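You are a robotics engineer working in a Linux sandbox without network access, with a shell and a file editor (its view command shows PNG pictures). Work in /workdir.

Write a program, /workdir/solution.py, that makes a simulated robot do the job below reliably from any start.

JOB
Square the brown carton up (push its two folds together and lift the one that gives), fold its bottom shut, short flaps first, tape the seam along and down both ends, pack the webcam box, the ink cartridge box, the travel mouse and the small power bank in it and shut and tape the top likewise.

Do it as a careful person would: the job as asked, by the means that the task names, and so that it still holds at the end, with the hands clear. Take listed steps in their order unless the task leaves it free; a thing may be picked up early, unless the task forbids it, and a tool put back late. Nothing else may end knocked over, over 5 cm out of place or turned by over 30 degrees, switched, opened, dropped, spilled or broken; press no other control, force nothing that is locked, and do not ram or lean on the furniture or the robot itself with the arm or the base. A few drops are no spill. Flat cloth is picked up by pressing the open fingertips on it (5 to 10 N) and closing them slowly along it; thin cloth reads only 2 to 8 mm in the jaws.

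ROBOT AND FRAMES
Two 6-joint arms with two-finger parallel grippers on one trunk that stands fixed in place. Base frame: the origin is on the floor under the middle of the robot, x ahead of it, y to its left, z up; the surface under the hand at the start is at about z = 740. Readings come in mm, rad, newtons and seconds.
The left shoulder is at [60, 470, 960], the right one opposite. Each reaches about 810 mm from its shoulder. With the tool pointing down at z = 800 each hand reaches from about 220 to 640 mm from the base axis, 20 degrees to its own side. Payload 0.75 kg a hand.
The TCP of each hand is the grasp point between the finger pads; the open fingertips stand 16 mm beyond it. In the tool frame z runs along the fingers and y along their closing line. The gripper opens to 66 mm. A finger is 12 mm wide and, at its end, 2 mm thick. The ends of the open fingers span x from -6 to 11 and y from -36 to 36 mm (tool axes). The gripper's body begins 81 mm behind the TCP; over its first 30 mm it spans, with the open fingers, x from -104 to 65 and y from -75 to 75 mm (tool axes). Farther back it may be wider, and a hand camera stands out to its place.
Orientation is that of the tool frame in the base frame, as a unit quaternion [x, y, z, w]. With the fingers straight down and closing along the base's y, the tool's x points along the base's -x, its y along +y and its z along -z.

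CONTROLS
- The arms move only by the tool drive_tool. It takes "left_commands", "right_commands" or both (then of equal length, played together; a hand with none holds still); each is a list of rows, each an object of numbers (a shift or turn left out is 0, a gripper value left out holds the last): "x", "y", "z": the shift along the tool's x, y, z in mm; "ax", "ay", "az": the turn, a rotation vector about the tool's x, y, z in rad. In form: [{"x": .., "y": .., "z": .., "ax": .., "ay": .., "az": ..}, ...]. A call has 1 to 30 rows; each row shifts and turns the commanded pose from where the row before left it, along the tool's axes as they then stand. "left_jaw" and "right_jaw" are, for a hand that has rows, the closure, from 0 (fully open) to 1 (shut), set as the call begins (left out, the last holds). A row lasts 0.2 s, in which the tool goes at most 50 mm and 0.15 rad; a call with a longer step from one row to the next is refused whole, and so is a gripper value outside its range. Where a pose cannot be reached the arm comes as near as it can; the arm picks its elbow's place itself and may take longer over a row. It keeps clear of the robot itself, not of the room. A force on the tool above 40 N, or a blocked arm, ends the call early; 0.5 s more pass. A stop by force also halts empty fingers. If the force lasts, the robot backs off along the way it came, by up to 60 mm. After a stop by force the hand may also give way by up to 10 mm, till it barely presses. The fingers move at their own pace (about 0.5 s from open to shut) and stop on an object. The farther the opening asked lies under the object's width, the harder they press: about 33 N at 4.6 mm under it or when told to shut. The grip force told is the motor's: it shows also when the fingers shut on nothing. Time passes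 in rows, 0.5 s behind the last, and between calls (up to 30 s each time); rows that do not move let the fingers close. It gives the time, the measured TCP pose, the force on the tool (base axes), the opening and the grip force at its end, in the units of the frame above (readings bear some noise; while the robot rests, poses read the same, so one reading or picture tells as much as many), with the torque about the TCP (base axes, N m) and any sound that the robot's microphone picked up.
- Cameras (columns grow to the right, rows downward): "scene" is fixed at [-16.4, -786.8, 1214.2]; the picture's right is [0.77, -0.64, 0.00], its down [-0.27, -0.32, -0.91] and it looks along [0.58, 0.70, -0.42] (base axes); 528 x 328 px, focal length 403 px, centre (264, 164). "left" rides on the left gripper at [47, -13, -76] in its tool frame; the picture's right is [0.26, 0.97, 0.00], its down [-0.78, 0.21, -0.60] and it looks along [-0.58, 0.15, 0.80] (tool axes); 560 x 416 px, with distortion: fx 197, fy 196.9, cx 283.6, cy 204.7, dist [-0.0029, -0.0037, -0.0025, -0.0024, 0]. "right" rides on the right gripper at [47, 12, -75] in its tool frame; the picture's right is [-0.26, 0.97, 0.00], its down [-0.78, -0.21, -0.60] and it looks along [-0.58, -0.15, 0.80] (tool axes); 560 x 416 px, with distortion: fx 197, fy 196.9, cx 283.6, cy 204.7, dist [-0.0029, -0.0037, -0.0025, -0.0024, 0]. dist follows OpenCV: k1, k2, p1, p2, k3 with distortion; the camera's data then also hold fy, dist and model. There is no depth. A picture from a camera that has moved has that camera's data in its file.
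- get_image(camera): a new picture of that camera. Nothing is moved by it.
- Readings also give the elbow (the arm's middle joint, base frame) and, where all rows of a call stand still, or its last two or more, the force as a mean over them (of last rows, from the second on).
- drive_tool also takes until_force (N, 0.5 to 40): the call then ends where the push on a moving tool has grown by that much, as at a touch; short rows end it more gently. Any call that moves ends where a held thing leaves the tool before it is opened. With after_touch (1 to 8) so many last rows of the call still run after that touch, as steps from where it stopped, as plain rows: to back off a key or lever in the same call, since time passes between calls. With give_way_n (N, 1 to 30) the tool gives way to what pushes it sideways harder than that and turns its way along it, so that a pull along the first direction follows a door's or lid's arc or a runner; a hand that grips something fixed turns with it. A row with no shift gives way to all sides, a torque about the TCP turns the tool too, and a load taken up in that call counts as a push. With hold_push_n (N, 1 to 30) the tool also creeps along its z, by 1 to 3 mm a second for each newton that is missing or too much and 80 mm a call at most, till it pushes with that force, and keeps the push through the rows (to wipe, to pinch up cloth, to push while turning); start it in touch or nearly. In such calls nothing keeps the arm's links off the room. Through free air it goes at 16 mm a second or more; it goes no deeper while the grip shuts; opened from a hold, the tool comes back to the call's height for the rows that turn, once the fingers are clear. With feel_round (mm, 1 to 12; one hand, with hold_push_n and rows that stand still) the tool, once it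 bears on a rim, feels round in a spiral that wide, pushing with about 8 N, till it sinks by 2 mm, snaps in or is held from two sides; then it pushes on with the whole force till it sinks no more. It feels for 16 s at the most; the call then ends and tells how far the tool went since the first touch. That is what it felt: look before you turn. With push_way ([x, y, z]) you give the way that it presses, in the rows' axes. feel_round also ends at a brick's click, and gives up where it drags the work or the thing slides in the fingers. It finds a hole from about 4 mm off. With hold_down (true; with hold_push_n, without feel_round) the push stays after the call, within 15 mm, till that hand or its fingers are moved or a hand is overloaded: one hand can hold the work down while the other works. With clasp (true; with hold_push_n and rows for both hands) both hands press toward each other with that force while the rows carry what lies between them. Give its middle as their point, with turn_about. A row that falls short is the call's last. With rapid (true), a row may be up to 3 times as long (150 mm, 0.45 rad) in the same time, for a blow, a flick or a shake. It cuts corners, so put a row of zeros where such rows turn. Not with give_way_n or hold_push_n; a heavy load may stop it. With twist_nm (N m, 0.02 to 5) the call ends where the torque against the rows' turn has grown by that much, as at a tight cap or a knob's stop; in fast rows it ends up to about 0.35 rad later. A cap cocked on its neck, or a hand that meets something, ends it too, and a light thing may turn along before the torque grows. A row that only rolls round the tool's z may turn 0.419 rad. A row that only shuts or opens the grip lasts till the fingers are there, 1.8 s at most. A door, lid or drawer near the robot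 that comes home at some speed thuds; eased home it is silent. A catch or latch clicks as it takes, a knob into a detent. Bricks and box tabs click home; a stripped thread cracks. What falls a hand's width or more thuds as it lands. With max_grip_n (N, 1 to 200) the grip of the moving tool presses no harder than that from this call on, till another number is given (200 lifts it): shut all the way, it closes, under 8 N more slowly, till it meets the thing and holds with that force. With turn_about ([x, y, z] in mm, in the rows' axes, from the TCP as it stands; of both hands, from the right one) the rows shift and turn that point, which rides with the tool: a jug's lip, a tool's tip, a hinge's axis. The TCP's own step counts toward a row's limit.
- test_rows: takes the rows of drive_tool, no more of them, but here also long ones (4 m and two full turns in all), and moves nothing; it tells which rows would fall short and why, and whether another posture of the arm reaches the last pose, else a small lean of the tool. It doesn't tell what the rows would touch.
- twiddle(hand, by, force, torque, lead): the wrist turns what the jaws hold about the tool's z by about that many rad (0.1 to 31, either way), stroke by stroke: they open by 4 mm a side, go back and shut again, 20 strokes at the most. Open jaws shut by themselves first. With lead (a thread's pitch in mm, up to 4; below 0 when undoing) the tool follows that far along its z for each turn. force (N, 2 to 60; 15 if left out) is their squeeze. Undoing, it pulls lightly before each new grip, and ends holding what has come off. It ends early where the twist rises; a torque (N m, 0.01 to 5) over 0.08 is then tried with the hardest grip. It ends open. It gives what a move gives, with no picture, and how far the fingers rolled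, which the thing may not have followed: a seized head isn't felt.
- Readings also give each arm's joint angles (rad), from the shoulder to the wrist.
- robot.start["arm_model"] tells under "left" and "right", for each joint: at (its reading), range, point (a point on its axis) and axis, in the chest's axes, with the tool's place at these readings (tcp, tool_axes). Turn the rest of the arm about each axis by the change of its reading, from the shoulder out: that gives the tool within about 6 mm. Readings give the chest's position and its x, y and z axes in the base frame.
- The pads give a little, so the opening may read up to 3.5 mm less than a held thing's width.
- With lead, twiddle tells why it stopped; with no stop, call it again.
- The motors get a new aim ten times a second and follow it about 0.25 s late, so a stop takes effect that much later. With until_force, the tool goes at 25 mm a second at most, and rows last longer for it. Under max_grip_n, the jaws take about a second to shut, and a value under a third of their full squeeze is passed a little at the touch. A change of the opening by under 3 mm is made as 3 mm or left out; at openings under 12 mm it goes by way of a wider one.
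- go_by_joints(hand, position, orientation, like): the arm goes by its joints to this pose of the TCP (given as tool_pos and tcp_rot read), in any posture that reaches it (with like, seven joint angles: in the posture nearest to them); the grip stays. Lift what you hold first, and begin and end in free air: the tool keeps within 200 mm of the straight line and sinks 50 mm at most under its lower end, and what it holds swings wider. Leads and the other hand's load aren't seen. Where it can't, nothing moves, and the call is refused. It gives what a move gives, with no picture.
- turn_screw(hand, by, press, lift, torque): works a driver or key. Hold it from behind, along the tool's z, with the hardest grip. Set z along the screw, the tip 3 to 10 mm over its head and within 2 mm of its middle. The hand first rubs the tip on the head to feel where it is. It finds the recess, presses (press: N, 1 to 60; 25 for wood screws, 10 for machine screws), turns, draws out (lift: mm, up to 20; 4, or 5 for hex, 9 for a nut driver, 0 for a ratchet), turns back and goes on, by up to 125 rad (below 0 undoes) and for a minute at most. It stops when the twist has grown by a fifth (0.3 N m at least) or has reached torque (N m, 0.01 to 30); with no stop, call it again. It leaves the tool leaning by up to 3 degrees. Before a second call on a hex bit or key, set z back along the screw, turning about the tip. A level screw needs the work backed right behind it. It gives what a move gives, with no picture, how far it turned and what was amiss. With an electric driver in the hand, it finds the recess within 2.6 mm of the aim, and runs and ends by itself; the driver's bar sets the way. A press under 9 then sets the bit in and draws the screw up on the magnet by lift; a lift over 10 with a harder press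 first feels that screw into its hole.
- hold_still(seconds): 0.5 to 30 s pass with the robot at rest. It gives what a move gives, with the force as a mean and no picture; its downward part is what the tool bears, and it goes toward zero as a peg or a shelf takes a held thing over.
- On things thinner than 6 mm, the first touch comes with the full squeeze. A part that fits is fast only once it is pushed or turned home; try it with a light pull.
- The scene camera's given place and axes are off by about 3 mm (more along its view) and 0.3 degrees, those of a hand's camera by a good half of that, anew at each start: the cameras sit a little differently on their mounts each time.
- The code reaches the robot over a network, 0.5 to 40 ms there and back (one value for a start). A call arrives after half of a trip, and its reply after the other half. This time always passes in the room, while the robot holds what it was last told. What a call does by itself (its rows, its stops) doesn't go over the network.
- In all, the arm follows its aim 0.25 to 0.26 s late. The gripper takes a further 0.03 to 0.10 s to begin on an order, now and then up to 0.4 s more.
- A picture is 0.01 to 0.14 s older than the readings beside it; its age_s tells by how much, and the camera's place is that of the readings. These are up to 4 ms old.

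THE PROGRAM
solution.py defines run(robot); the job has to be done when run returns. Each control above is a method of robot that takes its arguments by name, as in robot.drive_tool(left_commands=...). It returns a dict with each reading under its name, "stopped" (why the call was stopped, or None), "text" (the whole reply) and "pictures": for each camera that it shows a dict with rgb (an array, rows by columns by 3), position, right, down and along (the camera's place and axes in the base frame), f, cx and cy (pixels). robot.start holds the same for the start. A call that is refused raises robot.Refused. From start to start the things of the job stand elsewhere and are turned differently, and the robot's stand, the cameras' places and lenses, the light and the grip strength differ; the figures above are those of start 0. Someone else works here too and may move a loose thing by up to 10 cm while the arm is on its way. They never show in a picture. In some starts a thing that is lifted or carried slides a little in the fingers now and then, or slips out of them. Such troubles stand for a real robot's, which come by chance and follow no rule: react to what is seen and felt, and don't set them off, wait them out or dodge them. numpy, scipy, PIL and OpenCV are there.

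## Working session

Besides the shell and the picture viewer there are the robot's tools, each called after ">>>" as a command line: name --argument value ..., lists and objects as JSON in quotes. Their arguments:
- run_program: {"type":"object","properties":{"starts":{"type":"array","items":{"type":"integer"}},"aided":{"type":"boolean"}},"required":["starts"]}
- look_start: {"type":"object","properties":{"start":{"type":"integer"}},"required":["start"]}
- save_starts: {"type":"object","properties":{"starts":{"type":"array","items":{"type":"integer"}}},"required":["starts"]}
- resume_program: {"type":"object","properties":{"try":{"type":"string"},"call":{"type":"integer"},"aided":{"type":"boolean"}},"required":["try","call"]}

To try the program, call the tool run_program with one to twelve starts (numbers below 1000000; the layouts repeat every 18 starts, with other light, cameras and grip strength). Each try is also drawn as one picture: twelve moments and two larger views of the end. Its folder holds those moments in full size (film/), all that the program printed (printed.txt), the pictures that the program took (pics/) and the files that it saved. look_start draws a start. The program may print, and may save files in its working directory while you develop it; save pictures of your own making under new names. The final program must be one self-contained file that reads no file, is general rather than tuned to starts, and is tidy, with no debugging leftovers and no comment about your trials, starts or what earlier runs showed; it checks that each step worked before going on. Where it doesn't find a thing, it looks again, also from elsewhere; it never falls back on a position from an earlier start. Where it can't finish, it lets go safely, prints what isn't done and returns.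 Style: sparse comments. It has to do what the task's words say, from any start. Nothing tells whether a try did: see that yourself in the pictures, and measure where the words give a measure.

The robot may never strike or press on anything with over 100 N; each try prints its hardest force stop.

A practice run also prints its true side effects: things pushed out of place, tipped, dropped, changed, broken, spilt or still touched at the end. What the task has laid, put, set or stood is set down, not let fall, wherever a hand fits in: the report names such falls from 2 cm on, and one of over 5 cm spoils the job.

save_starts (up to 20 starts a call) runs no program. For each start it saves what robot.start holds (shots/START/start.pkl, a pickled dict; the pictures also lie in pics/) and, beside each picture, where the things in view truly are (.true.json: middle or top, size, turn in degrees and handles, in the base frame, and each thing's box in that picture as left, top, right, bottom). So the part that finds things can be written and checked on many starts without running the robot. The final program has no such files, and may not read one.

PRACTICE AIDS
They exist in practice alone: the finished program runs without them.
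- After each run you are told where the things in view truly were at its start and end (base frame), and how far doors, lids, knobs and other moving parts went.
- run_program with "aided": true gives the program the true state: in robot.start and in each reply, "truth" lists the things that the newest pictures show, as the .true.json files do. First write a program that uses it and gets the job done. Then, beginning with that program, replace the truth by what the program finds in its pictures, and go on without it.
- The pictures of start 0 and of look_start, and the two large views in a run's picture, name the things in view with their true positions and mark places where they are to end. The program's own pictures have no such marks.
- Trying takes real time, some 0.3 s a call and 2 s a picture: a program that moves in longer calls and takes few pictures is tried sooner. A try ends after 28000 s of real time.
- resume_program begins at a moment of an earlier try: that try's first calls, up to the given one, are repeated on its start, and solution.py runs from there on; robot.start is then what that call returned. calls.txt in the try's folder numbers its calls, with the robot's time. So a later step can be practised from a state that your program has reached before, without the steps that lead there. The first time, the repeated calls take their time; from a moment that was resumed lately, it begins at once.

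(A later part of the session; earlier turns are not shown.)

```bash
cd /workdir && sed -n 1,400p src/p5_steps.py
```

```text
# ---------------------------------------------------------------- the steps

SURVEY = ((300, 400, 1120, -45, 45, 0), (330, 470, 1100, 0, 14, 0), (300, 190, 1100, -5, 24, 0),
          (400, 260, 1100, -20, 8, 75), (420, 150, 1050, -40, 20, 0), (420, 200, 1070, -55, 22, -75),
          (480, 380, 1080, -90, 35, 0), (330, 300, 1100, -15, 8, 0), (400, 260, 1020, -35, 48, 0))
CAMERAS = HANDS + ('scene',)
WORK_YAW = {False: -24, True: -32}


class Workplace:
    """Knows where things are and looks for them."""

    def __init__(self, robot):
        self.body = Body(robot)
        self.left, self.right = self.body.arms.values()
        self.plan = Plan()
        self.carton = self.gun = self.station = self.bare = self.wooden = None
        self.items = {}

    def survey(self):
        views = self.body.look('scene')
        for x, y, z, azimuth, lean, roll in SURVEY:
            self.body.travel(left=(vec(x, y, z), tool(azimuth, lean, roll)), left_jaw=0, right_jaw=0,
                             right=(vec(x, -y - 50, z), tool(-azimuth, lean, -roll)))
            views += self.body.look(*HANDS)
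        views += self.body.look('scene')
        calibrate(self.body, views)
        self.take_stock(views)

    def take_stock(self, views):
        balance(self.body, views)
        front, left, self.bare = map_table(views, self.plan)
        self.wooden = (self.plan.points[..., 0] > front) & (self.plan.points[..., 1] < left)
        self.station = vec(max(375, front + 100), -30, TABLE)
        self.items = {item.name: find_item(views, item, self.plan, self.wooden) for item in ITEMS}
        self.carton, self.gun = find_flat_carton(views), find_gun(views, self.plan)
        if any(thing is None for thing in [self.carton, self.gun, *self.items.values()]):
            raise Setback('not all things are found')
        for item in self.items.values():
            self.bare |= self.wooden & (np.linalg.norm(self.plan.points - item.pose[0], axis=2) < 80)

    def travel(self, **ways):
        self.body.obstacles = [self.carton.block()]
        self.body.travel(**ways)

    def watch(self, *hands):
        """Takes hands back to where they see the carton, and gives all cameras' views."""
        self.travel(**{hand: self.body.arms[hand].gaze(self.carton.pose[0], 430, 35) for hand in hands},
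                    **{hand + '_jaw': 0 for hand in hands})
        return self.body.look(*CAMERAS)

    def locate(self, views, *guesses, shift=35, turn=14):
        """Takes the guess at the carton's state that the views bear out best."""
        for widening in (1, 3):
            found = [guess.fitted(views, widening * shift, widening * turn) for guess in guesses or [self.carton]]
            carton, quality = max(found, key=lambda result: result[0].evidence(views))
            if quality > 0.27:
                self.carton = carton
                return carton
        raise Setback('the carton is not as expected')

    def see_shear(self, views, shears):
        for _ in range(2):
            self.locate(views, max((self.carton.sheared(shear) for shear in shears), key=lambda guess: support(
                views, guess.shape(), guess.pose, np.outer(range(-30, 31, 6), np.r_[guess.pose[1][:, 0], 0, 0, 0]),
                5)[0].max()), shift=30, turn=8)
            shears = [shear for shear in self.carton.shear + np.arange(-9, 10, 3) if shear > 1]
        return self.carton.shear

    def see_flaps(self, views, indices, angles=range(-10, 131, 7)):
        self.locate(views)
        self.carton = self.carton.with_flaps_seen(views, indices, angles)
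        self.locate(views, shift=6, turn=3)
        return min(self.carton.upper[index] for index in indices)

    def see_item(self, name, views, reach):
        item = self.items[name]
        pose, quality = fit(views, item.shape(), item.pose, sliding(20, 15))
        near = (np.linalg.norm(self.plan.points - item.pose[0], axis=2) < reach) & (self.bare | self.wooden)
        seen = replace(item, pose=pose) if quality > 0.5 else find_item(views, item, self.plan, near, 0.42)
        if seen is None and item.colour == 'white':
            seen = find_outline(views, item, self.plan, near)
        self.items[name] = seen or item
        return seen

    def search_item(self, name):
        """Looks for an item from above, then from other sides and farther afield."""
        spot, views = self.items[name].pose[0], []
        for distance, lean, swing, reach in ((280, 12, 0, 140), (330, 15, -45, 180), (420, 25, 0, 450)):
            poses = [self.left.gaze(spot, distance, lean + more, self.left.radial(spot) + swing)
                     for more in (0, 10, 22, 32)]
            self.travel(left=max(poses, key=lambda pose: min(10, self.left.ease(pose))), left_jaw=0)
            views += self.body.look('left')
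            if self.see_item(name, views, reach):
                return self.items[name]
        raise Setback(f'the {name} is not found')


class Handling(Workplace):
    """Moves the things that are to be packed."""

    PACKING_PITCH = 25

    def blocks_but(self, name):
        return [item.block() for item in self.items.values() if item.name != name]

    def raised(self, pose):
        return moved(pose, 115 * EZ - 25 * toward(self.left.radial(pose[0])))

    def grip_merit(self, item, pose, carton=None):
        points = placed(HAND_POINTS, pose)
        return min(self.left.ease(pose), self.left.ease(self.raised(pose)), 4 * room(points, self.blocks_but(item.name)),
                   2 * (room(points, [(carton or self.carton).block()]) - 5), 40)

    def best_grip(self, item, pitches=(10, 0, 25, 38), carton=None):
        grips = [item.grip(pitch, turn) for pitch in pitches for turn in (0, 180)]
        return max(((self.grip_merit(item, grip, carton), grip) for grip in grips), key=lambda option: option[0])

    def is_parked(self, item, margin=0):
        """Out of the way of the work on the carton, and where it can be taken for packing."""
        outline = placed(corners(*((-size / 2, size / 2) for size in item.size)), item.pose)
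        limit = np.interp(np.abs(outline[:, 0] - self.station[0]), (100, 150, 190), (235, 170, 90))
        standing = Carton.standing(self.station + 30 * EY, WORK_YAW[True], True)
        return ((outline[:, 1] > limit + margin).all()
                and self.best_grip(item, [self.PACKING_PITCH], standing)[0] > 3 + margin)

    def parking_for(self, item):
        """Free places for the item, the handiest first."""
        bare = cv2.distanceTransform(self.bare.astype(np.uint8), cv2.DIST_L2, 5) * self.plan.CELL
        spots = self.plan.points[::4, ::4][bare[::4, ::4] > item.size[1] / 2 + 4]
        spots = spots[(spots[:, 1] > 120) & (np.linalg.norm(spots - self.left.shoulder, axis=1) < 700)]
        on_white = spots[:, 1] > self.plan.y[self.wooden.any(axis=0)][-1]
        costs = np.linalg.norm(spots - vec(430, 270, TABLE), axis=1) + 250 * on_white * (item.colour == 'white')
        for spot in spots[np.argsort(costs)]:
            for yaw in (-90, -65, -40, -115, 0):
                parked = replace(item, pose=(spot, rot(EZ, yaw)))
                ends = placed(corners((-1, -0.5, 0, 0.5, 1), (-1, 0, 1), (0,)) * item.size / 2, parked.pose)
                cells = np.round((ends[:, :2] - (self.plan.x[0], self.plan.y[0])) / self.plan.CELL).astype(int)
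                if ((cells < bare.shape).all() and bare[cells[:, 0], cells[:, 1]].min() > 6
                        and room(ends + 10 * EZ, self.blocks_but(item.name)) > 42 and self.is_parked(parked, 13)):
                    yield parked

    def draw_nearer(self, item):
        """Slides an item toward the left arm under a fingertip."""
        way = toward(self.left.radial(item.pose[0]) + 180)
        top = item.pose[0] + item.size[2] * EZ - 0.25 * item.size[1] * way * (not item.rounded)
        hand = 'left' if self.left.ease(self.left.touching(top)) > -12 else 'right'
        arm, length = self.body.arms[hand], np.clip(norm((top - self.left.shoulder)[:2]) - 560, 40, 110)
        if hand == 'right':
            self.travel(left=(vec(330, 400, 1050), tool(-15, 10)))
        self.travel(**{hand: arm.touching(top + 50 * EZ), hand + '_jaw': 1})
        self.body.go(rest=1, **{hand: arm.touching(top + 15 * EZ)})
        self.body.settle(hand)
        self.body.go(step=10, rest=1, **{hand: [arm.touching(top - 11 * EZ + share * length * way) for share in (0, 0.5, 1)]})
        self.body.lift(70, hand)
        self.items[item.name] = replace(item, pose=moved(item.pose, 0.8 * length * way))
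        if hand == 'right':
            self.watch('right')

    def pick(self, name, pitches=(10, 0, 25, 38)):
        """Takes an item up, and gives its pose in the hand."""
        body = self.body
        for _ in range(7):
            item = self.search_item(name)
            merit, grip = self.best_grip(item, pitches)
            if self.left.ease(grip) < 0:
                self.draw_nearer(item)
                continue
            self.travel(left=self.raised(grip))
            above = moved(grip, (item.bite + 24) * EZ)
            body.go(left=above, step=20, rest=1)
            body.settle('left', within=1.5)
            if self.still_there(item, body.look('left')):
                body.go(left=grip, step=14, rest=1)
                body.grip('left', 0, 20)
                if abs(body.opening('left') - item.size[1]) < 7:
                    position, rotation = joined(inverse(body.pose('left')), item.pose)
                    body.load['left'] = placed(item.shape()[0].points, (position, rotation))
                    body.go(left=[above, self.raised(grip)], step=22)
                    return position * (1, 0, 1), rotation
                body.grip('left', 66)
            body.go(left=[above, self.raised(grip)], step=22)
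        raise Setback(f'the {name} could not be gripped')

    def still_there(self, item, views):
        pose, quality = fit(views, item.shape(), item.pose, sliding(12, 8))
        return quality > 0.58 and abs((pose[0] - item.pose[0]) @ item.pose[1][:, 1]) < 7

    def check_held(self, name):
        if self.body.opening('left') < self.items[name].size[1] - 12:
            raise Setback(f'the {name} has slipped out')

    def see_in_hand(self, name, views, held):
        return held

    def park(self, name):
        body = self.body
        held = self.pick(name)
        for parked in self.parking_for(self.items[name]):
            poses = [joined((parked.pose[0], parked.pose[1] @ rot(EZ, turn)), inverse(held)) for turn in (0, 180)]
            pose = max(poses, key=lambda pose: self.grip_merit(parked, pose))
            if self.grip_merit(parked, pose) > 0:
                break
        else:
            parked, pose = self.items[name], joined(self.items[name].pose, inverse(held))
        self.travel(left=self.raised(pose))
        self.items[name] = parked
        self.check_held(name)
        body.go(left=[moved(pose, 60 * EZ), moved(pose, 25 * EZ)], step=20, rest=1)
        body.settle('left')
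        body.go(left=moved(pose, -4 * EZ), step=10, rest=1)
        body.grip('left', 66)
        body.load['left'] = np.zeros((0, 3))
        body.go(left=[moved(pose, 55 * EZ), self.raised(pose)], step=22)

    def clear_table(self):
        self.watch('right')
        for _ in range(2 * len(self.items)):
            astray = [item for item in self.items.values() if not self.is_parked(item)]
            if not astray:
                return
            item = max(astray, key=lambda item: self.best_grip(item)[0] + item.pose[0][1] / 50)
            self.park(item.name)
            self.search_item(item.name)
        raise Setback('the things are still in the way')

    def stow(self, name, x, tilt, floor):
        """Sets an item down in the carton, across it, with the hand tilted away from the nearer end."""
        body = self.body
        carton = self.locate(self.watch('left'))
        if self.best_grip(self.search_item(name), [self.PACKING_PITCH])[0] < 0:
            self.park(name)
        held = self.pick(name, [self.PACKING_PITCH])
        along, across = carton.pose[1].T[:2]

        def pose(x, y, z, tilt):
            return carton.rim(x, y, z), rot(across, -tilt) @ tool(carton.yaw - 90, self.PACKING_PITCH)

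        self.travel(left=pose(0, 150, 190, 10))
        body.go(left=[pose(0, -10, 175, 10), pose(0, -15, 135, 10)], step=25, rest=1)
        self.check_held(name)
        held = self.see_in_hand(name, body.look(*CAMERAS), held)
        down = pose(x, -30, floor - 98 - (tool(0, self.PACKING_PITCH) @ held[0])[2] + 20 * sin(tilt), tilt)
        above = moved(down, (carton.rim(0, 0, 40)[2] - down[0][2]) * (EZ - 0.5 * sin(tilt) * along))
        body.go(left=above, step=15, rest=1)
        body.settle('left')
        body.go(left=down, step=10, rest=1)
        self.check_held(name)
        body.grip('left', min(66, self.items[name].size[1] + 8), 20)
        body.load['left'] = np.zeros((0, 3))
        body.go(left=[above, pose(0, -15, 150, 10)], step=20)
        self.items[name] = replace(self.items[name], pose=(carton.rim(x, -22, floor - 98), rot(EZ, carton.yaw + 90)))

    def pack(self):
        ink, webcam, mouse, bank = self.items
        for name, x, tilt, base in ((ink, -16, 0, None), (webcam, 48, 14, None), (mouse, 48, 14, webcam),
                                    (bank, -12, 0, ink)):
            if name not in self.packed:
                self.stow(name, x, tilt, self.items[base].size[2] if base else 0)
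                self.packed.add(name)


class Shaping(Workplace):
    """Opens the carton up and turns it about."""

    def drag(self, goal):
        """Slides the flat carton along under the fingertips."""
        for attempt in range(6):
            start, turn = self.carton.spot, wrap(-90 - self.carton.yaw)
            if norm(goal - start) < 20 + 4 * attempt and abs(turn) < 4 + 1.5 * attempt:
                return
            turn += np.clip(turn, -4, 4)
            spots, shift = {'left': -85, 'right': 95}, goal - start
            if self.left.ease(self.left.touching(start - 85 * toward(self.carton.yaw))) < 0:
                spots, shift, turn = {'right': 0}, shift * max(0.4, 1 - 60 / norm(shift)), 0

            def poses(share, height):
                along = toward(self.carton.yaw + share ** 2 * turn)
                return {hand: self.body.arms[hand].touching(start + share * shift + x * along + height * EZ)
                        for hand, x in spots.items()}

            self.travel(**poses(0, 70), **{hand + '_jaw': 1 for hand in spots})
            self.body.go(step=15, rest=1, **poses(0, -4))
            self.body.go(step=15, rest=1, **{hand: [poses(share, -4)[hand] for share in (0.3, 0.55, 0.8, 1)]
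                                             for hand in spots})
            self.body.go(**poses(1, 70))
            self.carton = Carton.lying(start + shift, self.carton.yaw + turn, 2)
            self.locate(self.watch(*HANDS), shift=45, turn=16)
        raise Setback('the flat carton does not slide to its place')

    def stop_finger(self, lean, depth=8):
        along = toward(self.carton.yaw)
        return on(self.carton.spot - 122 * along - depth * EZ, tool(self.carton.yaw, lean, -90))

    def pop(self, lean):
        """Pushes the folds together, harder each time, and lifts the right one till it gives."""
        body, flat = self.body, self.carton

        def finger(overlap, height):
            return on(flat.spot + (268 - overlap) * toward(flat.yaw) + height * EZ, tool(flat.yaw + 190, lean),
                      BACK_OF_TIP)

        self.travel(left=moved(self.stop_finger(30), 75 * EZ), right=finger(-12, 65), left_jaw=1, right_jaw=1)
        body.settle(*HANDS)
        body.go(left=self.stop_finger(30), right=finger(-12, -4), step=15, rest=1)
        for overlap in (26, 34, 42, 52):
            body.go(right=[finger(overlap - 8, 0), finger(overlap - 3, 18), finger(overlap, 33)], step=8, rest=3)
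            views = body.look(*CAMERAS)
            self.carton = max((flat.sheared(shear) for shear in range(2, 40, 3)), key=lambda c: c.evidence(views, 3))
            if self.carton.shear > 7:
                return True
            body.go(right=[finger(-5, 30), finger(-10, -4)], step=15)
        body.lift(70, *HANDS)
        self.carton = flat
        return False

    def raise_walls(self):
        """Leads the fold up its arc, then bends the walls past square so that they spring back to it."""
        body, yaw = self.body, self.carton.yaw
        along = toward(yaw)

        def finger(angle, push, down=0):
            wall = cos(angle) * along + sin(angle) * EZ
            point = self.carton.spot + 110 * along + 3 * EZ + (150 - down) * wall
            return on(point - push * unit(220 * along + 150 * wall), tool(yaw + 190, 33), FRONT_OF_TIP)

        def presser(angle, height):
            point = self.carton.spot + (30 + 150 * cos(angle)) * along + (6 + 150 * sin(angle) + height) * EZ
            return on(point, tool(yaw, 25, -90))

        for angle, push, lean in ((20, 28, 30), (35, 26, 33), (50, 24, 38), (65, 22, 44), (78, 20, 48), (90, 18, 50)):
            if angle > self.carton.shear:
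                body.go(left=self.stop_finger(lean, 6), right=finger(angle, push), step=8, rest=1)
        body.go(right=finger(92, 12, 10), step=8, rest=1)
        aside = self.carton.spot - 180 * along
        body.go(left=[on(aside + 40 * EZ, tool(yaw, 45, -90)), on(aside - 20 * along + 200 * EZ, tool(yaw, 30, -90))])
        if self.see_shear(body.look(*CAMERAS), range(2, 100, 7)) < 60:
            raise Setback('the walls have not risen')
        body.go(left=[presser(92, 30), presser(94, -26)], step=14, rest=1)
        body.go(right=finger(87, -60, -40), step=15)
        for angle in (105, 120, 138):
            body.go(left=presser(angle, -24 + 0.35 * (angle - 105)), step=10, rest=1)
        body.wait(1.5)
        body.go(left=[presser(angle, -14) for angle in (120, 105, 90)], step=7, rest=1)
        body.go(left=presser(90, 70))

    def square_up(self):
        for lean in (33, 28, 38, 33, 30, 36):
            if self.see_shear(self.watch(*HANDS), range(2, 115, 7)) > 76:
                return
            if self.carton.shear < 12:
                self.carton = self.carton.sheared(2)
                self.drag(vec(max(380, self.station[0] - 10), -20, TABLE))
                if not self.pop(lean):
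                    continue
            self.raise_walls()
        raise Setback('the carton does not open')

    def stand(self, end):
        """Pinches the topmost flap at one end of the lying carton and sets the carton on its other end."""
        body, lying = self.body, self.carton
        along, outward = lying.pose[1][:, 0], end * lying.pose[1][:, 2]
        hinge = lying.pose[0] + 77 * sin(lying.shear) * EZ + 75 * cos(lying.shear) * along + 50.5 * outward
        standing = Carton.standing(self.station + 15 * end * EY, WORK_YAW[end > 0], taped=end > 0)
        foot = standing.pose[0][2] - TABLE

        def pinch(bend, lean, back=0):
            flap = cos(bend) * outward + sin(bend) * EZ
            fingers = sin(lean) * along - cos(lean) * flap
            return hinge + 50 * flap - back * fingers, frame(fingers, np.cross(along, fingers))

        def carried(share, lift=25, back=0):
            turn = rot(EZ, share ** 1.3 * wrap(standing.yaw - lying.yaw)) @ rot(np.cross(outward, EZ), 90 * share)
            centre = lying.pose[0] + share * (standing.pose[0] - lying.pose[0]) - 30 * sin(180 * share) * EX
            centre[2] = TABLE + 77 * cos(90 * share) + foot * sin(90 * share) + lift
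            position, rotation = pinch(20 - 18 * share, 22 + 10 * share, back)
            return centre + turn @ (position - lying.pose[0]), turn @ rotation

        self.travel(left=pinch(20, 22, 70), left_jaw=0)
        body.settle('left')
        body.go(left=pinch(20, 22), step=18, rest=1)
        body.grip('left', 0)
        body.go(left=[carried(share) for share in (0.15, 0.3, 0.45, 0.6, 0.8, 1)], step=22, rest=2)
        body.settle('left', within=6)
        body.go(left=carried(1, -2), step=8, rest=1)
        body.grip('left', 40)
        body.go(left=carried(1, 0, 90), step=20)
        self.carton = standing

    def tip_over(self):
        """Squeezes the standing carton between the hands and lays it on its long wall."""
        body, start = self.body, self.carton
        goal = self.station + 15 * EX

        def poses(spot, yaw, angle, gap=0, force=0, height=150, lift=0):
            away = toward(yaw - 90)
            normal, up = cos(angle) * away - sin(angle) * EZ, sin(angle) * away + cos(angle) * EZ
            point = spot + (76.5 - 1.5 * min(angle, 60)) * away + height * up + lift * EZ
```

```bash
cd /workdir && sed -n 400,740p src/p5_steps.py; cat src/p6_job.py
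```

```text
            point = spot + (76.5 - 1.5 * min(angle, 60)) * away + height * up + lift * EZ
            left, right = point - (153 + gap) * normal - 8 * up, point + gap * normal
            lean = np.interp(angle, (0, 45, 68, 86), (55, 78, 78, 56))
            return {'left': self.left.bearing(on(left, tool(yaw - 90, 45)), force * normal, left),
                    'right': self.right.bearing(on(right, tool(min(90, 120 + yaw), lean), FRONT_OF_TIP), -force * normal, right)}

        def through(*stages, **options):
            body.go(**{hand: [stage[hand] for stage in stages] for hand in HANDS}, **options)

        self.travel(**poses(start.spot, start.yaw, 0, 50, lift=80), left_jaw=0, right_jaw=1)
        through(poses(start.spot, start.yaw, 0, 14), rest=1)
        body.settle(*HANDS)
        through(poses(start.spot, start.yaw, 0, force=6), step=8, rest=1)
        through(*(poses(start.spot + share * (goal - start.spot), start.yaw * (1 - share), 0, force=6)
                  for share in (0.5, 1)), step=12, rest=1)
        for angle in (15, 30, 45, 60):
            through(poses(goal, 0, angle - 7, force=6), poses(goal, 0, angle, force=6), step=12, rest=1)
        through(poses(goal, 0, 66, force=2), dict(poses(goal, 0, 72), left=poses(goal, 0, 70, 40)['left']), step=15)
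        body.go(right=[poses(goal, 0, angle, height=height)['right'] for angle, height in ((80, 160), (86, 195))],
                step=15)
        body.go(right=moved(poses(goal, 0, 86, height=215)['right'], 120 * EZ))
        self.carton = Carton.lying(goal - 113 * EY, 0, lower=(90,) * 4)
        self.locate(self.watch(*HANDS), shift=50, turn=20)


class Closing(Workplace):
    """Folds the flaps at the upper end."""

    def short_flap_finger(self, index, angle, out=47, off=0):
        carton, side = self.carton, (-1, 1)[index]
        tilt = rot(carton.pose[1][:, 1], side * np.interp(angle, (80, 165), ((24, 10)[index], 2)))
        pitch = np.interp(angle - out / 8, (-15, 60), ((12, 36)[index], 12))
        return on(carton.on_flap(index, angle, out, 14 * side, off), tilt @ tool(carton.yaw + 90 * side, pitch))

    def fold_short_flaps(self, far_limit):
        """Bends them in well past flat, as far as there is room, since they spring back."""
        body = self.body

        def fingers(angles, out=47, off=0):
            return {'left': [self.short_flap_finger(0, angle, out, off) for angle in angles],
                    'right': [self.short_flap_finger(1, min(angle, far_limit), out, off) for angle in angles]}

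        rest = [self.carton.upper[0], self.carton.upper[1]]
        self.travel(left=self.short_flap_finger(0, rest[0] / 2, 115, 35), left_jaw=1,
                    right=self.short_flap_finger(1, rest[1] / 2, 115, 35), right_jaw=1)
        body.go(left=self.short_flap_finger(0, rest[0], 52, 22), right=self.short_flap_finger(1, rest[1], 52, 22), rest=1)
        body.settle(*HANDS)
        for angles in ((10, 30, 55), (80, 105), (125, 145), (168,)):
            if angles[-1] > min(rest):
                body.go(**fingers([angle for angle in angles if angle > min(rest)]), step=12, rest=1)
        body.wait(4)
        leaving = fingers((130, 80))
        for hand in HANDS if far_limit > 150 else ['left']:
            leaving[hand].append(self.short_flap_finger(HANDS.index(hand), 15, 115))
        body.go(**{hand: way for hand, way in leaving.items() if len(way) > 2}, step=20)
        self.carton = replace(self.carton, upper=(90, 90) + self.carton.upper[2:])

    def long_flap_finger(self, hand, x, inward, height):
        side, azimuth = (1, -65) if hand == 'left' else (-1, 85)
        return on(self.carton.rim(x, side * (76 - inward), height), tool(self.carton.yaw + azimuth, 36, -90 * side))

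    def fold_long_flaps(self, **places):
        """Pushes level at first, so that the flap turns rather than the carton, and then down."""
        self.body.go(rest=1, **{hand: [self.long_flap_finger(hand, x, -38, 112), self.long_flap_finger(hand, x, -22, 53)]
                                for hand, x in places.items()})
        self.body.settle(*places)
        for inward, height in ((20, 53), (45, 51), (61, 40), (59, 15), (51, -17)):
            self.body.go(step=12, rest=1, **{hand: self.long_flap_finger(hand, x, inward, height)
                                             for hand, x in places.items()})

    def straddle(self, x):
        """While the right hand keeps its flap down, the left one comes to hold both."""
        body = self.body

        def fingers(angle, off):
            return on(self.carton.on_flap(2, angle, 42, -50, off), tool(self.carton.yaw - 10, 35), (9, 33, 16))

        body.go(left=[self.long_flap_finger('left', x, 35, 50), self.long_flap_finger('left', x, 10, 95)])
        body.go(left=fingers(30, 75), left_jaw=0, rest=1)
        self.carton = replace(self.carton, shear=90, upper=(90, 90, 45, 88))
        views = body.look(*CAMERAS)
        self.see_flaps(views, [2, 3], range(0, 95, 7))
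        if self.carton.upper[3] < 70 or self.carton.upper[2] < 20:
            raise Setback('the long flaps have not folded')
        body.settle('left')
        body.go(left=[fingers(35, 25), fingers(65, 0), fingers(90, -22)], step=15, rest=1)
        body.go(right=self.long_flap_finger('right', 50, 40, 80))
        self.carton = replace(self.carton, upper=(90, 90, 88, 88))
        if self.see_flaps(self.watch('right'), [2, 3], range(20, 95, 7)) < 75:
            raise Setback('the long flaps are not held down')

    def close_empty(self):
        for _ in range(3):
            views = self.watch(*HANDS)
            self.see_shear(views, range(75, 106, 6))
            if self.see_flaps(views, [0, 1]) > 80:
                break
            self.fold_short_flaps(168)
        else:
            raise Setback('the short flaps do not stay down')
        self.travel(left_jaw=1, right_jaw=1, **{hand: self.long_flap_finger(hand, 0, -38, 112) for hand in HANDS})
        self.fold_long_flaps(left=0, right=0)
        self.fold_long_flaps(right=55)
        self.straddle(0)

    def close_packed(self):
        """The far short flap has no room to be bent in, so it is held down till a long flap lies on it."""
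        self.see_flaps(self.watch(*HANDS), [0, 1, 2, 3])
        self.fold_short_flaps(110)
        self.body.go(left=self.long_flap_finger('left', -20, -38, 125))
        self.fold_long_flaps(left=-20)
        self.body.lift(105, 'right')
        self.body.go(right=self.long_flap_finger('right', 55, -38, 125), rest=1)
        self.carton = replace(self.carton, upper=(87, 87, 88, 0))
        if self.see_flaps(self.body.look(*CAMERAS), [2], range(0, 95, 7)) < 65:
            raise Setback('a long flap is caught on the short ones')
        self.fold_long_flaps(right=55)
        self.straddle(-20)


class Taping(Workplace):
    """Works the tape gun, which hangs from the right hand."""

    PINCH = vec(44, 0, -12)
    CANT = -1.5

    def in_hand(self, pivot):
        """The gun's pose in the hand once it has swung down about the pinch."""
        rotation = rot(EY, -pivot) @ np.diag(vec(1, -1, -1))
        return -rotation @ self.PINCH, rotation

    def grip_on_gun(self):
        point, yaw = placed(self.PINCH, self.gun), heading(self.gun[1][:, 0])
        poses = [(point, tool(yaw + 180 + skew)) for skew in (0, 3, -3, 6, -6, 9, -9, 12, -12, 15, -15)]
        return next(pose for pose in poses if abs(self.right.solve(self.body.command_for('right', pose))[5]) < 171)

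    def see_gun(self):
        self.travel(right=self.right.gaze(placed(vec(90, 0, 0), self.gun), 330, 8), right_jaw=0)
        gun = find_gun(self.body.look(*CAMERAS), self.plan)
        if gun is None:
            raise Setback('the tape gun is not found')
        self.gun = gun

    def take_gun(self):
        body = self.body
        self.see_gun()
        for _ in range(3):
            self.travel(right=moved(self.grip_on_gun(), 100 * EZ))
            body.go(right=moved(self.grip_on_gun(), 55 * EZ), rest=1)
            body.settle('right')
            gun, quality = fit(body.look('right', 'scene'), GUN, self.gun, sliding(12, 5))
            if quality > 0.3:
                self.gun = gun
                break
            body.lift(100, 'right')
            self.see_gun()
        grip = self.grip_on_gun()
        body.go(right=moved(grip, 35 * EZ), step=12, rest=1)
        body.settle('right', within=1.5)
        body.go(right=grip, step=10, rest=1)
        body.settle('right')
        body.grip('right', 0, 16)
        if body.opening('right') < 10:
            raise Setback('the tape gun is not in the hand')
        self.held = self.in_hand(46)
        body.load['right'] = placed(np.concatenate([lump.points for lump in GUN]), self.held)
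        body.go(right=moved(grip, 250 * EZ), step=20, rest=4)
        body.grip('right', 0)
        self.travel(right=(vec(400, -400, 1080), tool(20)))
        self.travel(right=self.roller_at(120, 60, 0))

    def see_gun_in_hand(self, views, pivots=()):
        """The gun's pose in the hand; without pivots to try, it has only turned a little about the pinch."""
        hand = self.body.pose('right')
        guesses = [joined(hand, self.in_hand(pivot)) for pivot in pivots]
        guesses.sort(key=lambda pose: -support(views, GUN, pose, grain=7)[0][0])
        shape, found = [Lump(lump.points - self.PINCH) for lump in GUN], []
        for gun in guesses[:3] + [joined(hand, self.held)]:
            gun = placed(self.PINCH, gun), gun[1]
            screens = [Lump(placed(lump.points, joined(inverse(gun), self.carton.pose))) for lump in self.carton.shape()]
            freedom = np.kron(np.eye(2), gun[1].T) * vec(10, 2, 7, 2, 5, 4)[:, None]
            for share in (1, 0.5):
                gun, quality = fit(views, shape, gun, share * (freedom if pivots else freedom[3:] * [[1], [1], [2.5]]),
                                   screens)
            found.append((quality, gun))
        quality, gun = max(found, key=lambda result: result[0])
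        if quality < 0.25 or self.body.opening('right') < 10:
            raise Setback('the tape gun is not seen in the hand')
        return joined(inverse(hand), (placed(-self.PINCH, gun), gun[1]))

    @staticmethod
    def pivot_of(held):
        return heading(placed(ROLLER, held)[[0, 2]])

    def sight(self, pivots=()):
        """Sees the carton and the gun. Under load only the gun's pivoting counts, as the rest springs back."""
        views = self.body.look(*CAMERAS)
        self.locate(views, shift=14, turn=7)
        seen = self.see_gun_in_hand(views, pivots)
        turn = np.zeros(3), rot(EY, self.pivot_of(self.held) - self.pivot_of(seen))
        self.held = seen if pivots else joined(turn, self.held)
        return self.roller(seen)

    def roller_at(self, x, z, lean, push=(0, 0)):
        """The hand's pose with the roller over the seam, the handle leaning ahead, and pushing so."""
        along, across, _ = self.carton.pose[1].T
        point, force = self.carton.rim(x, 0, z), push[0] * along + push[1] * EZ
        gun = on(point, rot(across, -lean) @ np.c_[-EZ, along, -across] @ rot(EY, self.CANT), ROLLER)
        pose = self.right.bearing(joined(gun, inverse(self.held)), force, point)
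        return moved(pose, -0.4 * ((placed(ROLLER, joined(pose, self.held)) - point) @ across) * across)

    def roller(self, held=None):
        """Where the roller is, measured from the middle of the upper rim."""
        point = placed(ROLLER, joined(self.body.pose('right'), held or self.held))
        return placed(point, inverse(self.carton.pose)) - 50.5 * EZ

    def steer(self, gain):
        """Brings the roller back toward the seam and its axle back to level."""
        hand, across = self.body.pose('right'), self.carton.pose[1][:, 1]
        gun = joined(hand, self.held)
        righting = gain * (self.CANT - np.degrees(gun[1][:, 0] @ across)) * np.cross(gun[1][:, 0], across)
        lever = placed(ROLLER, gun) - hand[0]
        shift, turn = self.body.bias['right']
        self.body.bias['right'] = (shift + lever - rot(righting) @ lever - gain * np.clip(self.roller()[1], -8, 8) * across,
                                   turn + righting)

    def roll(self, *stages, step=12):
        """Leads the roller on, and tells whether tape has run out."""
        body = self.body
        body.heard = ''
        body.go(right=[self.roller_at(*stage) for stage in stages], step=step, rest=1)
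        if 'snap' in body.heard:
            raise Setback('the tape has torn')
        self.steer(0.6)
        return 'rip' in body.heard

    def hover(self, *stages):
        """Brings the roller to a place off the carton, truly in line with the seam."""
        self.body.go(right=[self.roller_at(*stage) for stage in stages], step=22, rest=1)
        self.body.settle('right')

    def lean_for(self, x, z, leans):
        """The first of the leans that the arm can reach there."""
        return max(leans, key=lambda lean: min(-10, self.right.ease(self.roller_at(x, z, lean))))

    def tape_far_end(self):
        self.sight(range(10, 70, 4))
        lean = self.lean_for(148, 20, (-8, -4, 0, 4))
        self.hover((146, 32, lean), (148, 10, lean))
        self.sight([self.pivot_of(self.held)])
        for force in (8, 10, 12):
            self.hover((146, -54, lean))
            push = -force, 0
            laid = self.roll((124, -58, lean, push), (124, -22, lean, push))
            laid |= self.roll((124, np.clip(-30 - self.roller()[2], -22, 10), lean, push))
            self.body.go(right=self.roller_at(135, -5, lean), step=22)
            if laid:
                self.hover((126, 32, -1), (102, 32, -1))
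                return
        raise Setback('the tape does not take')

    def over_carton(self, x, y, z):
        return on(self.carton.rim(x, y, z), tool(self.carton.yaw - 50, 38, -90))

    def tape_top(self):
        """Once the tape holds the flaps, the left hand makes way."""
        body, press = self.body, (0, -15)
        for x in (96, 84):
            self.sight([self.pivot_of(self.held)])
            self.hover((x, 28, -1))
            self.roll((x - 6, 12, -1, press))
            if self.roller()[2] > 0:
                break
            self.hover((128, 0, -1), (124, 32, -1), (102, 32, -1))
        if self.roller()[2] < 0 or not self.roll((25, 12, 0, press)):
            raise Setback('the tape does not take')
        above = moved(body.pose('left'), 45 * EZ)
        body.go(left=[above, moved(above, 130 * self.carton.pose[1][:, 1]), self.over_carton(-60, 130, 110)])
        x = 25
        for goal in (-35, -85, -104):
            x += np.clip(goal - self.sight()[0], -75, 0)
            self.roll((x, 12, 0, press))
            if self.roller()[2] < 0:
                break

    def tape_near_end(self):
        """The left hand holds the carton on the seam, where the push cannot turn it."""
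        body, lean = self.body, self.lean_for(-140, -50, (76, 72, 68, 64, 60))
        self.hover((-112, 30, 0), (-130, 26, 30), (-140, 12, 60), (-140, -8, lean))
        body.go(left=[self.over_carton(0, 60, 50), self.over_carton(0, 3, 20)], left_jaw=1, rest=1)
        body.settle('left')
        body.go(left=self.left.bearing(self.over_carton(0, 3, 0), -15 * EZ, self.carton.rim(0, 3)), step=8, rest=1)
        self.sight([self.pivot_of(self.held)])
        self.hover((-136, -18, lean))
        laid = [self.roll((-124, z, lean, (9, 0))) for z in (-20, -52)]
        depth = -self.sight()[2]
        if depth < 56:
            laid.append(self.roll((-124, max(-75, depth - 108), lean, (9, 0))))
        body.go(right=[self.roller_at(*stage) for stage in ((-150, -50, 55), (-170, 0, 25), (-160, 80, 0))], step=22)
        body.lift(60, 'left')
        if not any(laid):
            raise Setback('the tape does not take')

    def tape_seam(self):
        """Up the far end, along the seam and down the near end, in one strip."""
        self.tape_far_end()
        self.tape_top()
        self.tape_near_end()

    def return_gun(self):
        body = self.body
        grip = self.grip_on_gun()
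        along = self.gun[1][:, 0]
        pivot = self.pivot_of(self.held)

        def lowered(angle):
            return moved(grip, 190 * ((1 - cos(angle)) * along + sin(angle) * EZ))

        body.go(right=self.roller_at(-20, 95, 0))
        self.travel(right=(vec(400, -400, 1080), tool(20)))
        self.travel(right=moved(lowered(pivot), 90 * EZ))
        body.go(right=moved(lowered(pivot), 35 * EZ), rest=1)
        body.settle('right')
        body.go(right=[lowered(angle) for angle in np.linspace(pivot, 0, 6)], step=15, rest=1)
        body.grip('right', 66)
        body.load['right'] = np.zeros((0, 3))
        self.held = None
        body.go(right=moved(grip, 110 * EZ))

    def seal(self):
        self.take_gun()
        self.tape_seam()
        self.watch('left')
        self.return_gun()
        self.locate(self.watch('right'))


class Job(Handling, Shaping, Closing, Taping):

    def __init__(self, robot):
        super().__init__(robot)
        self.packed, self.held = set(), None

    def steps(self):
        return [('survey', self.survey), ('clear', self.clear_table), ('square', self.square_up),
                ('stand', lambda: self.stand(-1)), ('close', self.close_empty), ('seal', self.seal),
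                ('tip', self.tip_over), ('stand2', lambda: self.stand(1)), ('pack', self.pack),
                ('close2', self.close_packed), ('seal2', self.seal)]
```

```bash
cd /workdir && cat src/dev.py src/mk.py src/build.py dev/l.sh dev/g2.py dev/pics.py dev/reach2.py; cat dev/off.py
```

```text
import pickle, time, zlib, base64, traceback, io
class Pk(pickle.Pickler):
    def persistent_id(s,o): return (type(o).__name__,o.__dict__) if type(o).__name__ in('Arm','Carton','Item') else None
class Unpk(pickle.Unpickler):
    def persistent_load(s,p): o=object.__new__(globals()[p[0]]);o.__dict__.update(p[1]);return o
def dumps(o): f=io.BytesIO();Pk(f).dump(o);return f.getvalue()
def loads(b): return Unpk(io.BytesIO(b)).load()
np.set_printoptions(precision=1, suppress=True, linewidth=220)
def log(*a):
    with open('log.txt','a') as f: print(*a,file=f)
class Spy:
    def __init__(s,r,n=0): s.r=r;s.start=r.start;s.n=s.n0=n;s.T={};s.shots=[];s.last={k:v for k,v in r.start.items() if k not in('pictures','truth')};s.note(r.start)
    def note(s,r):
        for t in r.get('truth') or []: s.T[t['name'].replace('brown carton ','')]=dict(t,n=s.n)
    def fresh(s): return {k:v for k,v in s.T.items() if v['n']>s.n0}
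    def __getattr__(s,k):
        def call(**kw):
            s.n+=1;r=getattr(s.r,k)(**kw)
            if k=='get_image':
                s.note(r);p=dict(r['pictures'][kw['camera']]);del p['rgb']
                s.shots.append(dict(n=s.n,n0=s.n0,camera=kw['camera'],pic=p,reply=s.last,T=s.fresh(),tag=TAG[0]))
            else:
                s.n0=s.n;s.last={k:v for k,v in r.items() if k not in('pictures','truth')}
                ex=[l for l in r['text'].split('\n') if 'stopped in' in l or 'out of reach' in l or 'heard' in l or 'left the' in l]
                if [e for e in ex if e!='heard: rip'] or r['stopped']: log('   !!',s.n,r['clock'],r['stopped'],[e[:120] for e in ex])
            return r
        return call
TAG=['']
def true_carton(T,guess):
    sh=T.get('right wall',T.get('left wall',{'now':guess.shear}))['now'];s=75*cos(sh);h=75*sin(sh)
    M={'front':(-s,h+1.5,50.5),'back':(s,-h-1.5,50.5),'left':(-111.5,0,47),'right':(111.5,0,47)};P=[];Q=[];A=[]
    for n,m in M.items():
        for e,k in(('top',1),('bottom',-1)):
            t=T.get('%s %s flap'%(n,e))
            if t: P.append(vec(*m)*(1,1,k));Q.append(t['pivot']);A.append(t['now'])
    if len(P)<3: return None
    P=np.array(P);Q=np.array(Q);R=Rotation.align_vectors(Q-Q.mean(0),P-P.mean(0))[0].as_matrix();C=Q.mean(0)-R@P.mean(0)
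    S=max((np.diag(vec(*d)) for d in((1,1,1),(-1,-1,1),(1,-1,-1),(-1,1,-1))),key=lambda S:np.trace(guess.pose[1].T@R@S))
    up,lo=list(guess.upper),list(guess.lower)
    for p,a in zip(P@S,A):
        i=(0 if p[0]<0 else 1) if abs(p[0])>100 else (2 if p[1]>0 else 3)
        (up if p[2]>0 else lo)[i]=a
    return Carton((C,R@S),sh if S[2,2]>0 else 180-sh,tuple(up),tuple(lo))
def show(c): return 'none' if c is None else '%s yaw %.1f tilt %.0f sh %.0f up %s lo %s'%(c.pose[0],c.yaw,min(np.degrees(np.arccos(np.clip(np.abs(c.pose[1][2]),0,1)))),c.shear,np.round(c.upper).astype(int).tolist(),np.round(c.lower).astype(int).tolist())
def true_roller(T,hand):
    g=T.get('blue tape gun')
    if not g: return None
    h=vec(*g['handles'][0]);d=unit(vec(*g['centre'])-h);v0=-hand[1][:,1]
    p=unit(v0-d*(v0@d));k=np.arctan2(17.5,95.25);u=d*np.cos(k)-p*np.sin(k);v=p*np.cos(k)+d*np.sin(k)
    return h,np.c_[u,v,np.cross(u,v)]
_fit=fit;QUAL=[0]
def fit(*a,**k):
    r=_fit(*a,**k);QUAL[0]=r[1];return r
class Dev(Job):
    OVERRIDE=False;depth=0
    def say(s,*a): r=s.body.robot;log('  %d %.0fs'%(r.n,r.last['clock']),*a)
    def mark(s,what,**k):
        r=s.body.robot;s.marks.append(dict(n=r.n,n0=r.n0,what=what,tag=TAG[0],carton=s.carton,**k))
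    def checked(s,what,f,views,*a,**k):
        if s.depth: return f(views,*a,**k)
        s.depth=1;err=None;t=time.process_time();s.mark(what,args=a,kw=k)
        try: out=f(views,*a,**k)
        except Setback as e: err=e
        finally: s.depth=0
        c=s.carton;tr=true_carton(s.body.robot.fresh(),c)
        s.say(what,'q %.2f cpu %.1f'%(QUAL[0],time.process_time()-t),err or '',show(c))
        if tr:
            d=c.pose[0]-tr.pose[0];dy=wrap(c.yaw-tr.yaw);fl=max([abs(c.upper[i]-tr.upper[i]) for i in a[0]]) if what=='flaps' else 0
            bad=err or norm(d[:2])>10 or abs(dy)>4 or fl>10 or (what=='shear' and abs(c.shear-tr.shear)>6)
            log('        BAD err',d,'%.1f'%dy,'true',show(tr)) if bad else log('            err',d[:2],'%.1f'%dy,*(('sh %.0f'%tr.shear,np.round(tr.upper)) if what!='locate' else ()))
            if bad and s.OVERRIDE and norm(turn_between(tr.pose[1],rot(EZ,tr.yaw-c.yaw)@c.pose[1]))<12:
                s.carton=replace(tr,pose=(tr.pose[0],rot(EZ,tr.yaw-c.yaw)@c.pose[1]),upper=tr.upper if what=='flaps' else c.upper,lower=c.lower)
                return {'locate':s.carton,'shear':tr.shear}.get(what) or min(tr.upper[i] for i in a[0])
        if err: raise err
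        return out
    def locate(s,*a,**k): return s.checked('locate',super().locate,*a,**k)
    def see_shear(s,*a,**k): return s.checked('shear',super().see_shear,*a,**k)
    def see_flaps(s,*a,**k): return s.checked('flaps',super().see_flaps,*a,**k)
    def peek(s,what):
        s.body.robot.get_image(camera='scene');s.say(what,'true',show(true_carton(s.body.robot.fresh(),s.carton)),'F',s.body.reply['left_force'],s.body.reply['right_force'])
    def see_item(s,name,views,reach):
        s.mark('item',item=s.items[name],reach=reach);t=time.process_time();it=super().see_item(name,views,reach);tr=s.body.robot.fresh().get(name)
        s.say('item',name[:6],reach,'cpu %.1f'%(time.process_time()-t),it and (it.pose[0][:2].round().tolist(),round(heading(it.pose[1][:,0]))),
              tr and it and ('err',(it.pose[0]-tr['centre'])[:2].round().tolist(),round(wrap(heading(it.pose[1][:,0])-tr['yaw']-90*(tr['size'][0]<tr['size'][1]),180)),tr['tilt']) or tr and tr['centre'])
        return it
    def still_there(s,item,views):
        s.mark('still',item=item);ok=super().still_there(item,views);tr=s.body.robot.fresh().get(item.name)
        s.say('still',ok,'q %.2f'%QUAL[0],tr and (item.pose[0]-tr['centre'])[:2]);return ok
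    def see_in_hand(s,name,views,held):
        s.mark('inhand',item=s.items[name],held=held);return super().see_in_hand(name,views,held)
    def gunerr(s):
        h=s.body.pose('right');g=true_roller(s.body.robot.fresh(),h)
        if g:
            c=true_carton(s.body.robot.fresh(),s.carton) or s.carton;X,Y,_=c.pose[1].T;u=g[1][:,0];t=joined(inverse(h),g)
            log('        true roller',placed(placed(ROLLER,g),inverse(c.pose))-50.5*EZ,'est',s.roller(),'lean %.0f side %.0f'%(np.degrees(np.arctan2(u@X,-u[2])),np.degrees(np.arcsin(u@Y))),
                'swing %.0f'%(placed(ROLLER,s.held)-placed(ROLLER,t))[1],'piv %.0f/%.0f'%tuple(np.degrees(np.arctan2(p[1][2,0],p[1][0,0])) for p in(s.held,t)),'op %.0f'%s.body.opening('right'),'box',(c.pose[0]-s.carton.pose[0])[:2],round(c.yaw-s.carton.yaw,1))
            return t
    def see_gun_in_hand(s,views,pivots=()):
        s.mark('gun',held=s.held,pivots=pivots);h=super().see_gun_in_hand(views,pivots);g=joined(s.body.pose('right'),h);X,Y,_=s.carton.pose[1].T;u=g[1][:,0]
        s.say('gun q %.2f'%QUAL[0],'seen',s.roller(h),'model',s.roller(),'piv %.0f/%.0f'%(s.pivot_of(s.held),s.pivot_of(h)),'lean %.0f side %.0f'%(np.degrees(np.arctan2(u@X,-u[2])),np.degrees(np.arcsin(u@Y))),'op %.0f'%s.body.opening('right'))
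        return h
    def roll(s,*a,**k):
        r=super().roll(*a,**k);s.say('roll',[np.round(x).tolist() for x in a[-1]],r,s.roller(),'op %.0f'%s.body.opening('right'),'F',vec(*s.body.reply['right_force']).round())
        if PEEK: s.see_gun_in_hand(s.body.look(*CAMERAS))
        return r
PEEK=True
def devrun(robot,resume=None,first=None,last=None,override=False):
    st=loads(zlib.decompress(base64.b64decode(resume))) if resume and robot.start['clock']>1 else None
    r=Spy(robot,st['n'] if st else 0);j=Dev(r);j.OVERRIDE=override;j.marks=[];b=j.body
    if st:
        j.__dict__.update(st['job']);b.__dict__.update(st['body']);j.left,j.right=b.arms.values();first=first or st['next']
        if first=='seal': j.carton=replace(j.carton,shear=90)
    else: first=None
    names=[n for n,_ in j.steps()];t=time.time()
    def dump():
        open('data.pkl','wb').write(dumps(dict(shots=r.shots,T=r.T,start=r.last,marks=j.marks,gains=b.gains,cal=[(a.offsets,a.mount) for a in b.arms.values()]+[b.scene_mount])))
    try:
        for n,f in j.steps()[names.index(first or names[0]):]:
            TAG[0]=n;log('==',n,'call',r.n,'clock',r.last['clock'],'real %.0f'%(time.time()-t))
            open('ck_%s.txt'%n,'wb').write(base64.b64encode(zlib.compress(dumps(dict(n=r.n,next=n,job={k:v for k,v in j.__dict__.items() if k not in('body','left','right','marks','plan','OVERRIDE')},body={k:v for k,v in b.__dict__.items() if k not in('robot','reply')})))))
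            if n==last: break
            f();dump()
    except Exception:
        log('FAILED',TAG[0],traceback.format_exc()[-700:])
        try: j.body.look(*CAMERAS);log('   true',show(true_carton(r.fresh(),j.carton)))
        except Exception: pass
    log('end call',r.n,'clock',r.last['clock'],'real %.0f'%(time.time()-t));dump()
"""python src/mk.py [RUN:STEP ...] [first=STEP] [last=STEP] [ov] [x=extra.py]"""
import sys,glob,subprocess
a=[x.split(':') for x in sys.argv[1:] if ':' in x];k=dict(x.split('=') for x in sys.argv[1:] if '=' in x);ck={}
for run,step in a:
    d=glob.glob('/workdir/runs/%s'%run)[0];l=[l.split() for l in open(d+'/log.txt') if l.startswith('== '+step+' ')][-1]
    ck[float(l[5])]=open(d+'/ck_%s.txt'%step).read();print(run,step,'call',l[3])
open('/workdir/src/e.py','w').write('def run(robot):\n    ck=%r\n    devrun(robot,ck and ck[min(ck,key=lambda t:abs(t-robot.start["clock"]))],%r,%r,%r)\n'%(ck,k.get('first'),k.get('last'),'ov' in sys.argv))
subprocess.run([sys.executable,'/workdir/src/build.py','dev.py']+([k['x']] if 'x' in k else [])+['e.py'],check=True)
import sys,glob,ast
src=''.join(open(f).read() for f in sorted(glob.glob('/workdir/src/p[0-9]*.py')))
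for f in sys.argv[1:]: src+='\n\n'+open(f if f[0]=='/' else '/workdir/src/'+f).read()
ast.parse(src);open('/workdir/solution.py','w').write(src)
#!/bin/bash
# l.sh RUN [from-step]
for f in /workdir/runs/$1*/log.txt; do echo "#### $f"; awk -v s="$2" 's==""||f||$0~"^== "s" "{f=1;print}' $f | grep -v '^  File\|^    [~^]\|^    [a-z]\|^ *[~^]*$' | sed 's/ cpu [0-9.]*//; s/ tilt 0//; s/ lo \[0, 0, 0, 0\]//; s/  */ /g; s/, /,/g' | awk '/^ err/{printf " %s",$0;next}{printf "\n%s",$0}' | cut -c1-210; echo; done
exec(open('/workdir/dev/off.py').read())
run=sys.argv[1];ims=[];want=[int(x) for x in sys.argv[2:]]
for b,m,W,T in marks(run,'gun'):
    b.reply=[s for s in loads(open(b.dir+'/data.pkl','rb').read())['shots'] if s['n']==W[-1].n][0]['reply']
    h=b.pose('right');g=true_roller(T,h);c=true_carton(T,m['carton']);X,Y,_=c.pose[1].T
    if g: t=T['blue tape gun'];print(m['n'],'true',placed(placed(ROLLER,g),inverse(c.pose))-50.5*EZ,'handle',placed(vec(*t['handles'][0]),inverse(c.pose)),'centre',placed(vec(*t['centre']),inverse(c.pose)),'tcp',placed(h[0],inverse(c.pose)),'toolz',h[1][:,2]@c.pose[1]*57.3,t.get('tilt'),t['yaw'])
    if m['n'] in want: ims+=[label(v.rgb,v.n) for v in W[-3:]]
if ims: tile(ims,3)
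exec(open('/workdir/dev/off.py').read())
"pics.py RUN cols scale n n n..."
N=[]
for a in sys.argv[4:]: N+=list(range(int(a.split('-')[0]),int(a.split('-')[-1])+1))
b,V,T=load(sys.argv[1],min(N),max(N))
tile([label(v.rgb,v.n) for v in V if v.n in N],int(sys.argv[2]),scale=float(sys.argv[3]))
LIB=1
exec(open('/workdir/dev/dry2.py').read())
j,k=mk(17,[])
def ok(p): q=j.right.solve(p);return j.right.stretch(p)<592 and q[1]<66 and j.right.allows(q) and q[4]>10
for piv in(38,46):
 j.held=j.in_hand(piv)
 for taped in(False,True):
  print('pivot',piv,'taped',taped,'(cells: most negative far lean / largest near lean) yaw -15 -20 -25 -30 -35 -40')
  for x,y in[(380,-50),(400,-50),(380,-90),(400,-90),(400,-130),(420,-130)]:
    o=[]
    for yaw in range(-15,-41,-5):
        j.carton=replace(Carton.standing(vec(x,y),yaw,taped),upper=(90,)*4)
        far=[l for l in range(-20,13,4) if ok(j.roller_at(140,25,l)) and ok(j.roller_at(102,30,-1))];near=[l for l in range(56,111,4) if ok(j.roller_at(-124,-55,l,(8,0))) and ok(j.roller_at(-138,-20,l))]
        o.append('%3s/%3s'%(far[0] if far else '--',near[-1] if near else '--'))
    print('   ',x,y,'  '.join(o))
j.carton=replace(Carton.standing(vec(400,-90),-27,True),upper=(90,)*4);p=j.roller_at(-124,-55,90);P=placed(HAND_POINTS,p);print(p[0],j.right.chain(j.right.solve(p))[1][2:4],P.min(0),P.max(0),j.right.solve(p))
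import glob,pickle,sys,time,os
for f in sorted(glob.glob('/workdir/src/p[0-9]*.py')): exec(compile(open(f).read(),f,'exec'))
exec(compile(open('/workdir/src/dev.py').read(),'dev.py','exec'))
log=print
class FakeRobot:
    def __init__(s,start): s.start=start
def mkbody(d):
    b=Body(FakeRobot(d['start']))
    for a,(o,m) in zip(b.arms.values(),d['cal']): a.offsets,a.mount=o,m
    b.scene_mount=d['cal'][2]
    return b
def mkview(b,s):
    b.reply=s['reply'];p=dict(s['pic']);p['rgb']=cv2.imdecode(p['rgb'],1) if 'rgb' in p else cv2.imread(s['file'])[...,::-1].copy();v=View(b,s['camera'],p);v.T=s['T'];v.n=s['n'];v.n0=s.get('n0');v.tag=s['tag'];return v
def load(run,lo=0,hi=9999,tag=None):
    f=glob.glob('/workdir/runs/%s/data.pkl'%run)[0];d=loads(open(f,'rb').read());b=mkbody(d);b.dir=os.path.dirname(f);b.marks=d.get('marks');b.gains=d.get('gains',b.gains)
    F=sorted(glob.glob(b.dir+'/pics/*.png'),key=lambda f:int(os.path.basename(f).split('_')[0]))
    for s,f in zip(d['shots'][::-1],F[::-1]): s['file']=f
    return b,[mkview(b,s) for s in d['shots'] if lo<=s['n']<=hi and tag in(None,s['tag'])],d['T']
def tile(ims,cols,out='/workdir/v/a.png',scale=1):
    if scale!=1: ims=[cv2.resize(i,None,fx=scale,fy=scale,interpolation=cv2.INTER_AREA if scale<1 else cv2.INTER_CUBIC) for i in ims]
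    h=max(i.shape[0] for i in ims); w=max(i.shape[1] for i in ims)
    M=np.zeros((h*((len(ims)+cols-1)//cols),w*min(cols,len(ims)),3),np.uint8)
    for k,i in enumerate(ims): M[k//cols*h:k//cols*h+i.shape[0],k%cols*w:k%cols*w+i.shape[1]]=i
    cv2.imwrite(out,M[...,::-1])
def line(im,v,P,col=(255,255,0),closed=True,S=1):
    p=v.project(np.asarray(P,float))
    if (p>-9000).all(): cv2.polylines(im,[(((p+.5)*S-.5)*16).round().astype(np.int32)],closed,col,1,cv2.LINE_AA,4)
def drawbox(im,v,t,col=(255,255,0),S=1):
    h=vec(*t['size'])/2;R=rot(EZ,t['yaw']);c=vec(*t['centre'])
    for z in(-1,1): line(im,v,c+vec((-1,-1,z),(1,-1,z),(1,1,z),(-1,1,z))*h@R.T,col,S=S)

def overlay(v,lumps,pose,col=(255,255,0),im=None,screens=()):
    im=v.rgb.copy() if im is None else im
    for p in v.project(trace(v,lumps,pose,screens)[0]).round().astype(int): im[p[1],p[0]]=col
    return im
def label(im,t): im=im.copy();cv2.putText(im,str(t),(4,14),0,.5,(255,255,0),1,cv2.LINE_AA);return im
def marks(run,what):
    b,V,T=load(run)
    for m in b.marks:
        if m['what'] in what.split():
            W=[v for v in V if m['n0']<v.n<=m['n']]
            if W: yield b,m,W,W[-1].T
def true_item(T,item):
    t=T.get(item.name)
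    return t and replace(item,pose=(vec(*t['centre'][:2],740),rot(EZ,t['yaw']+90*(t['size'][0]<t['size'][1]))))
```

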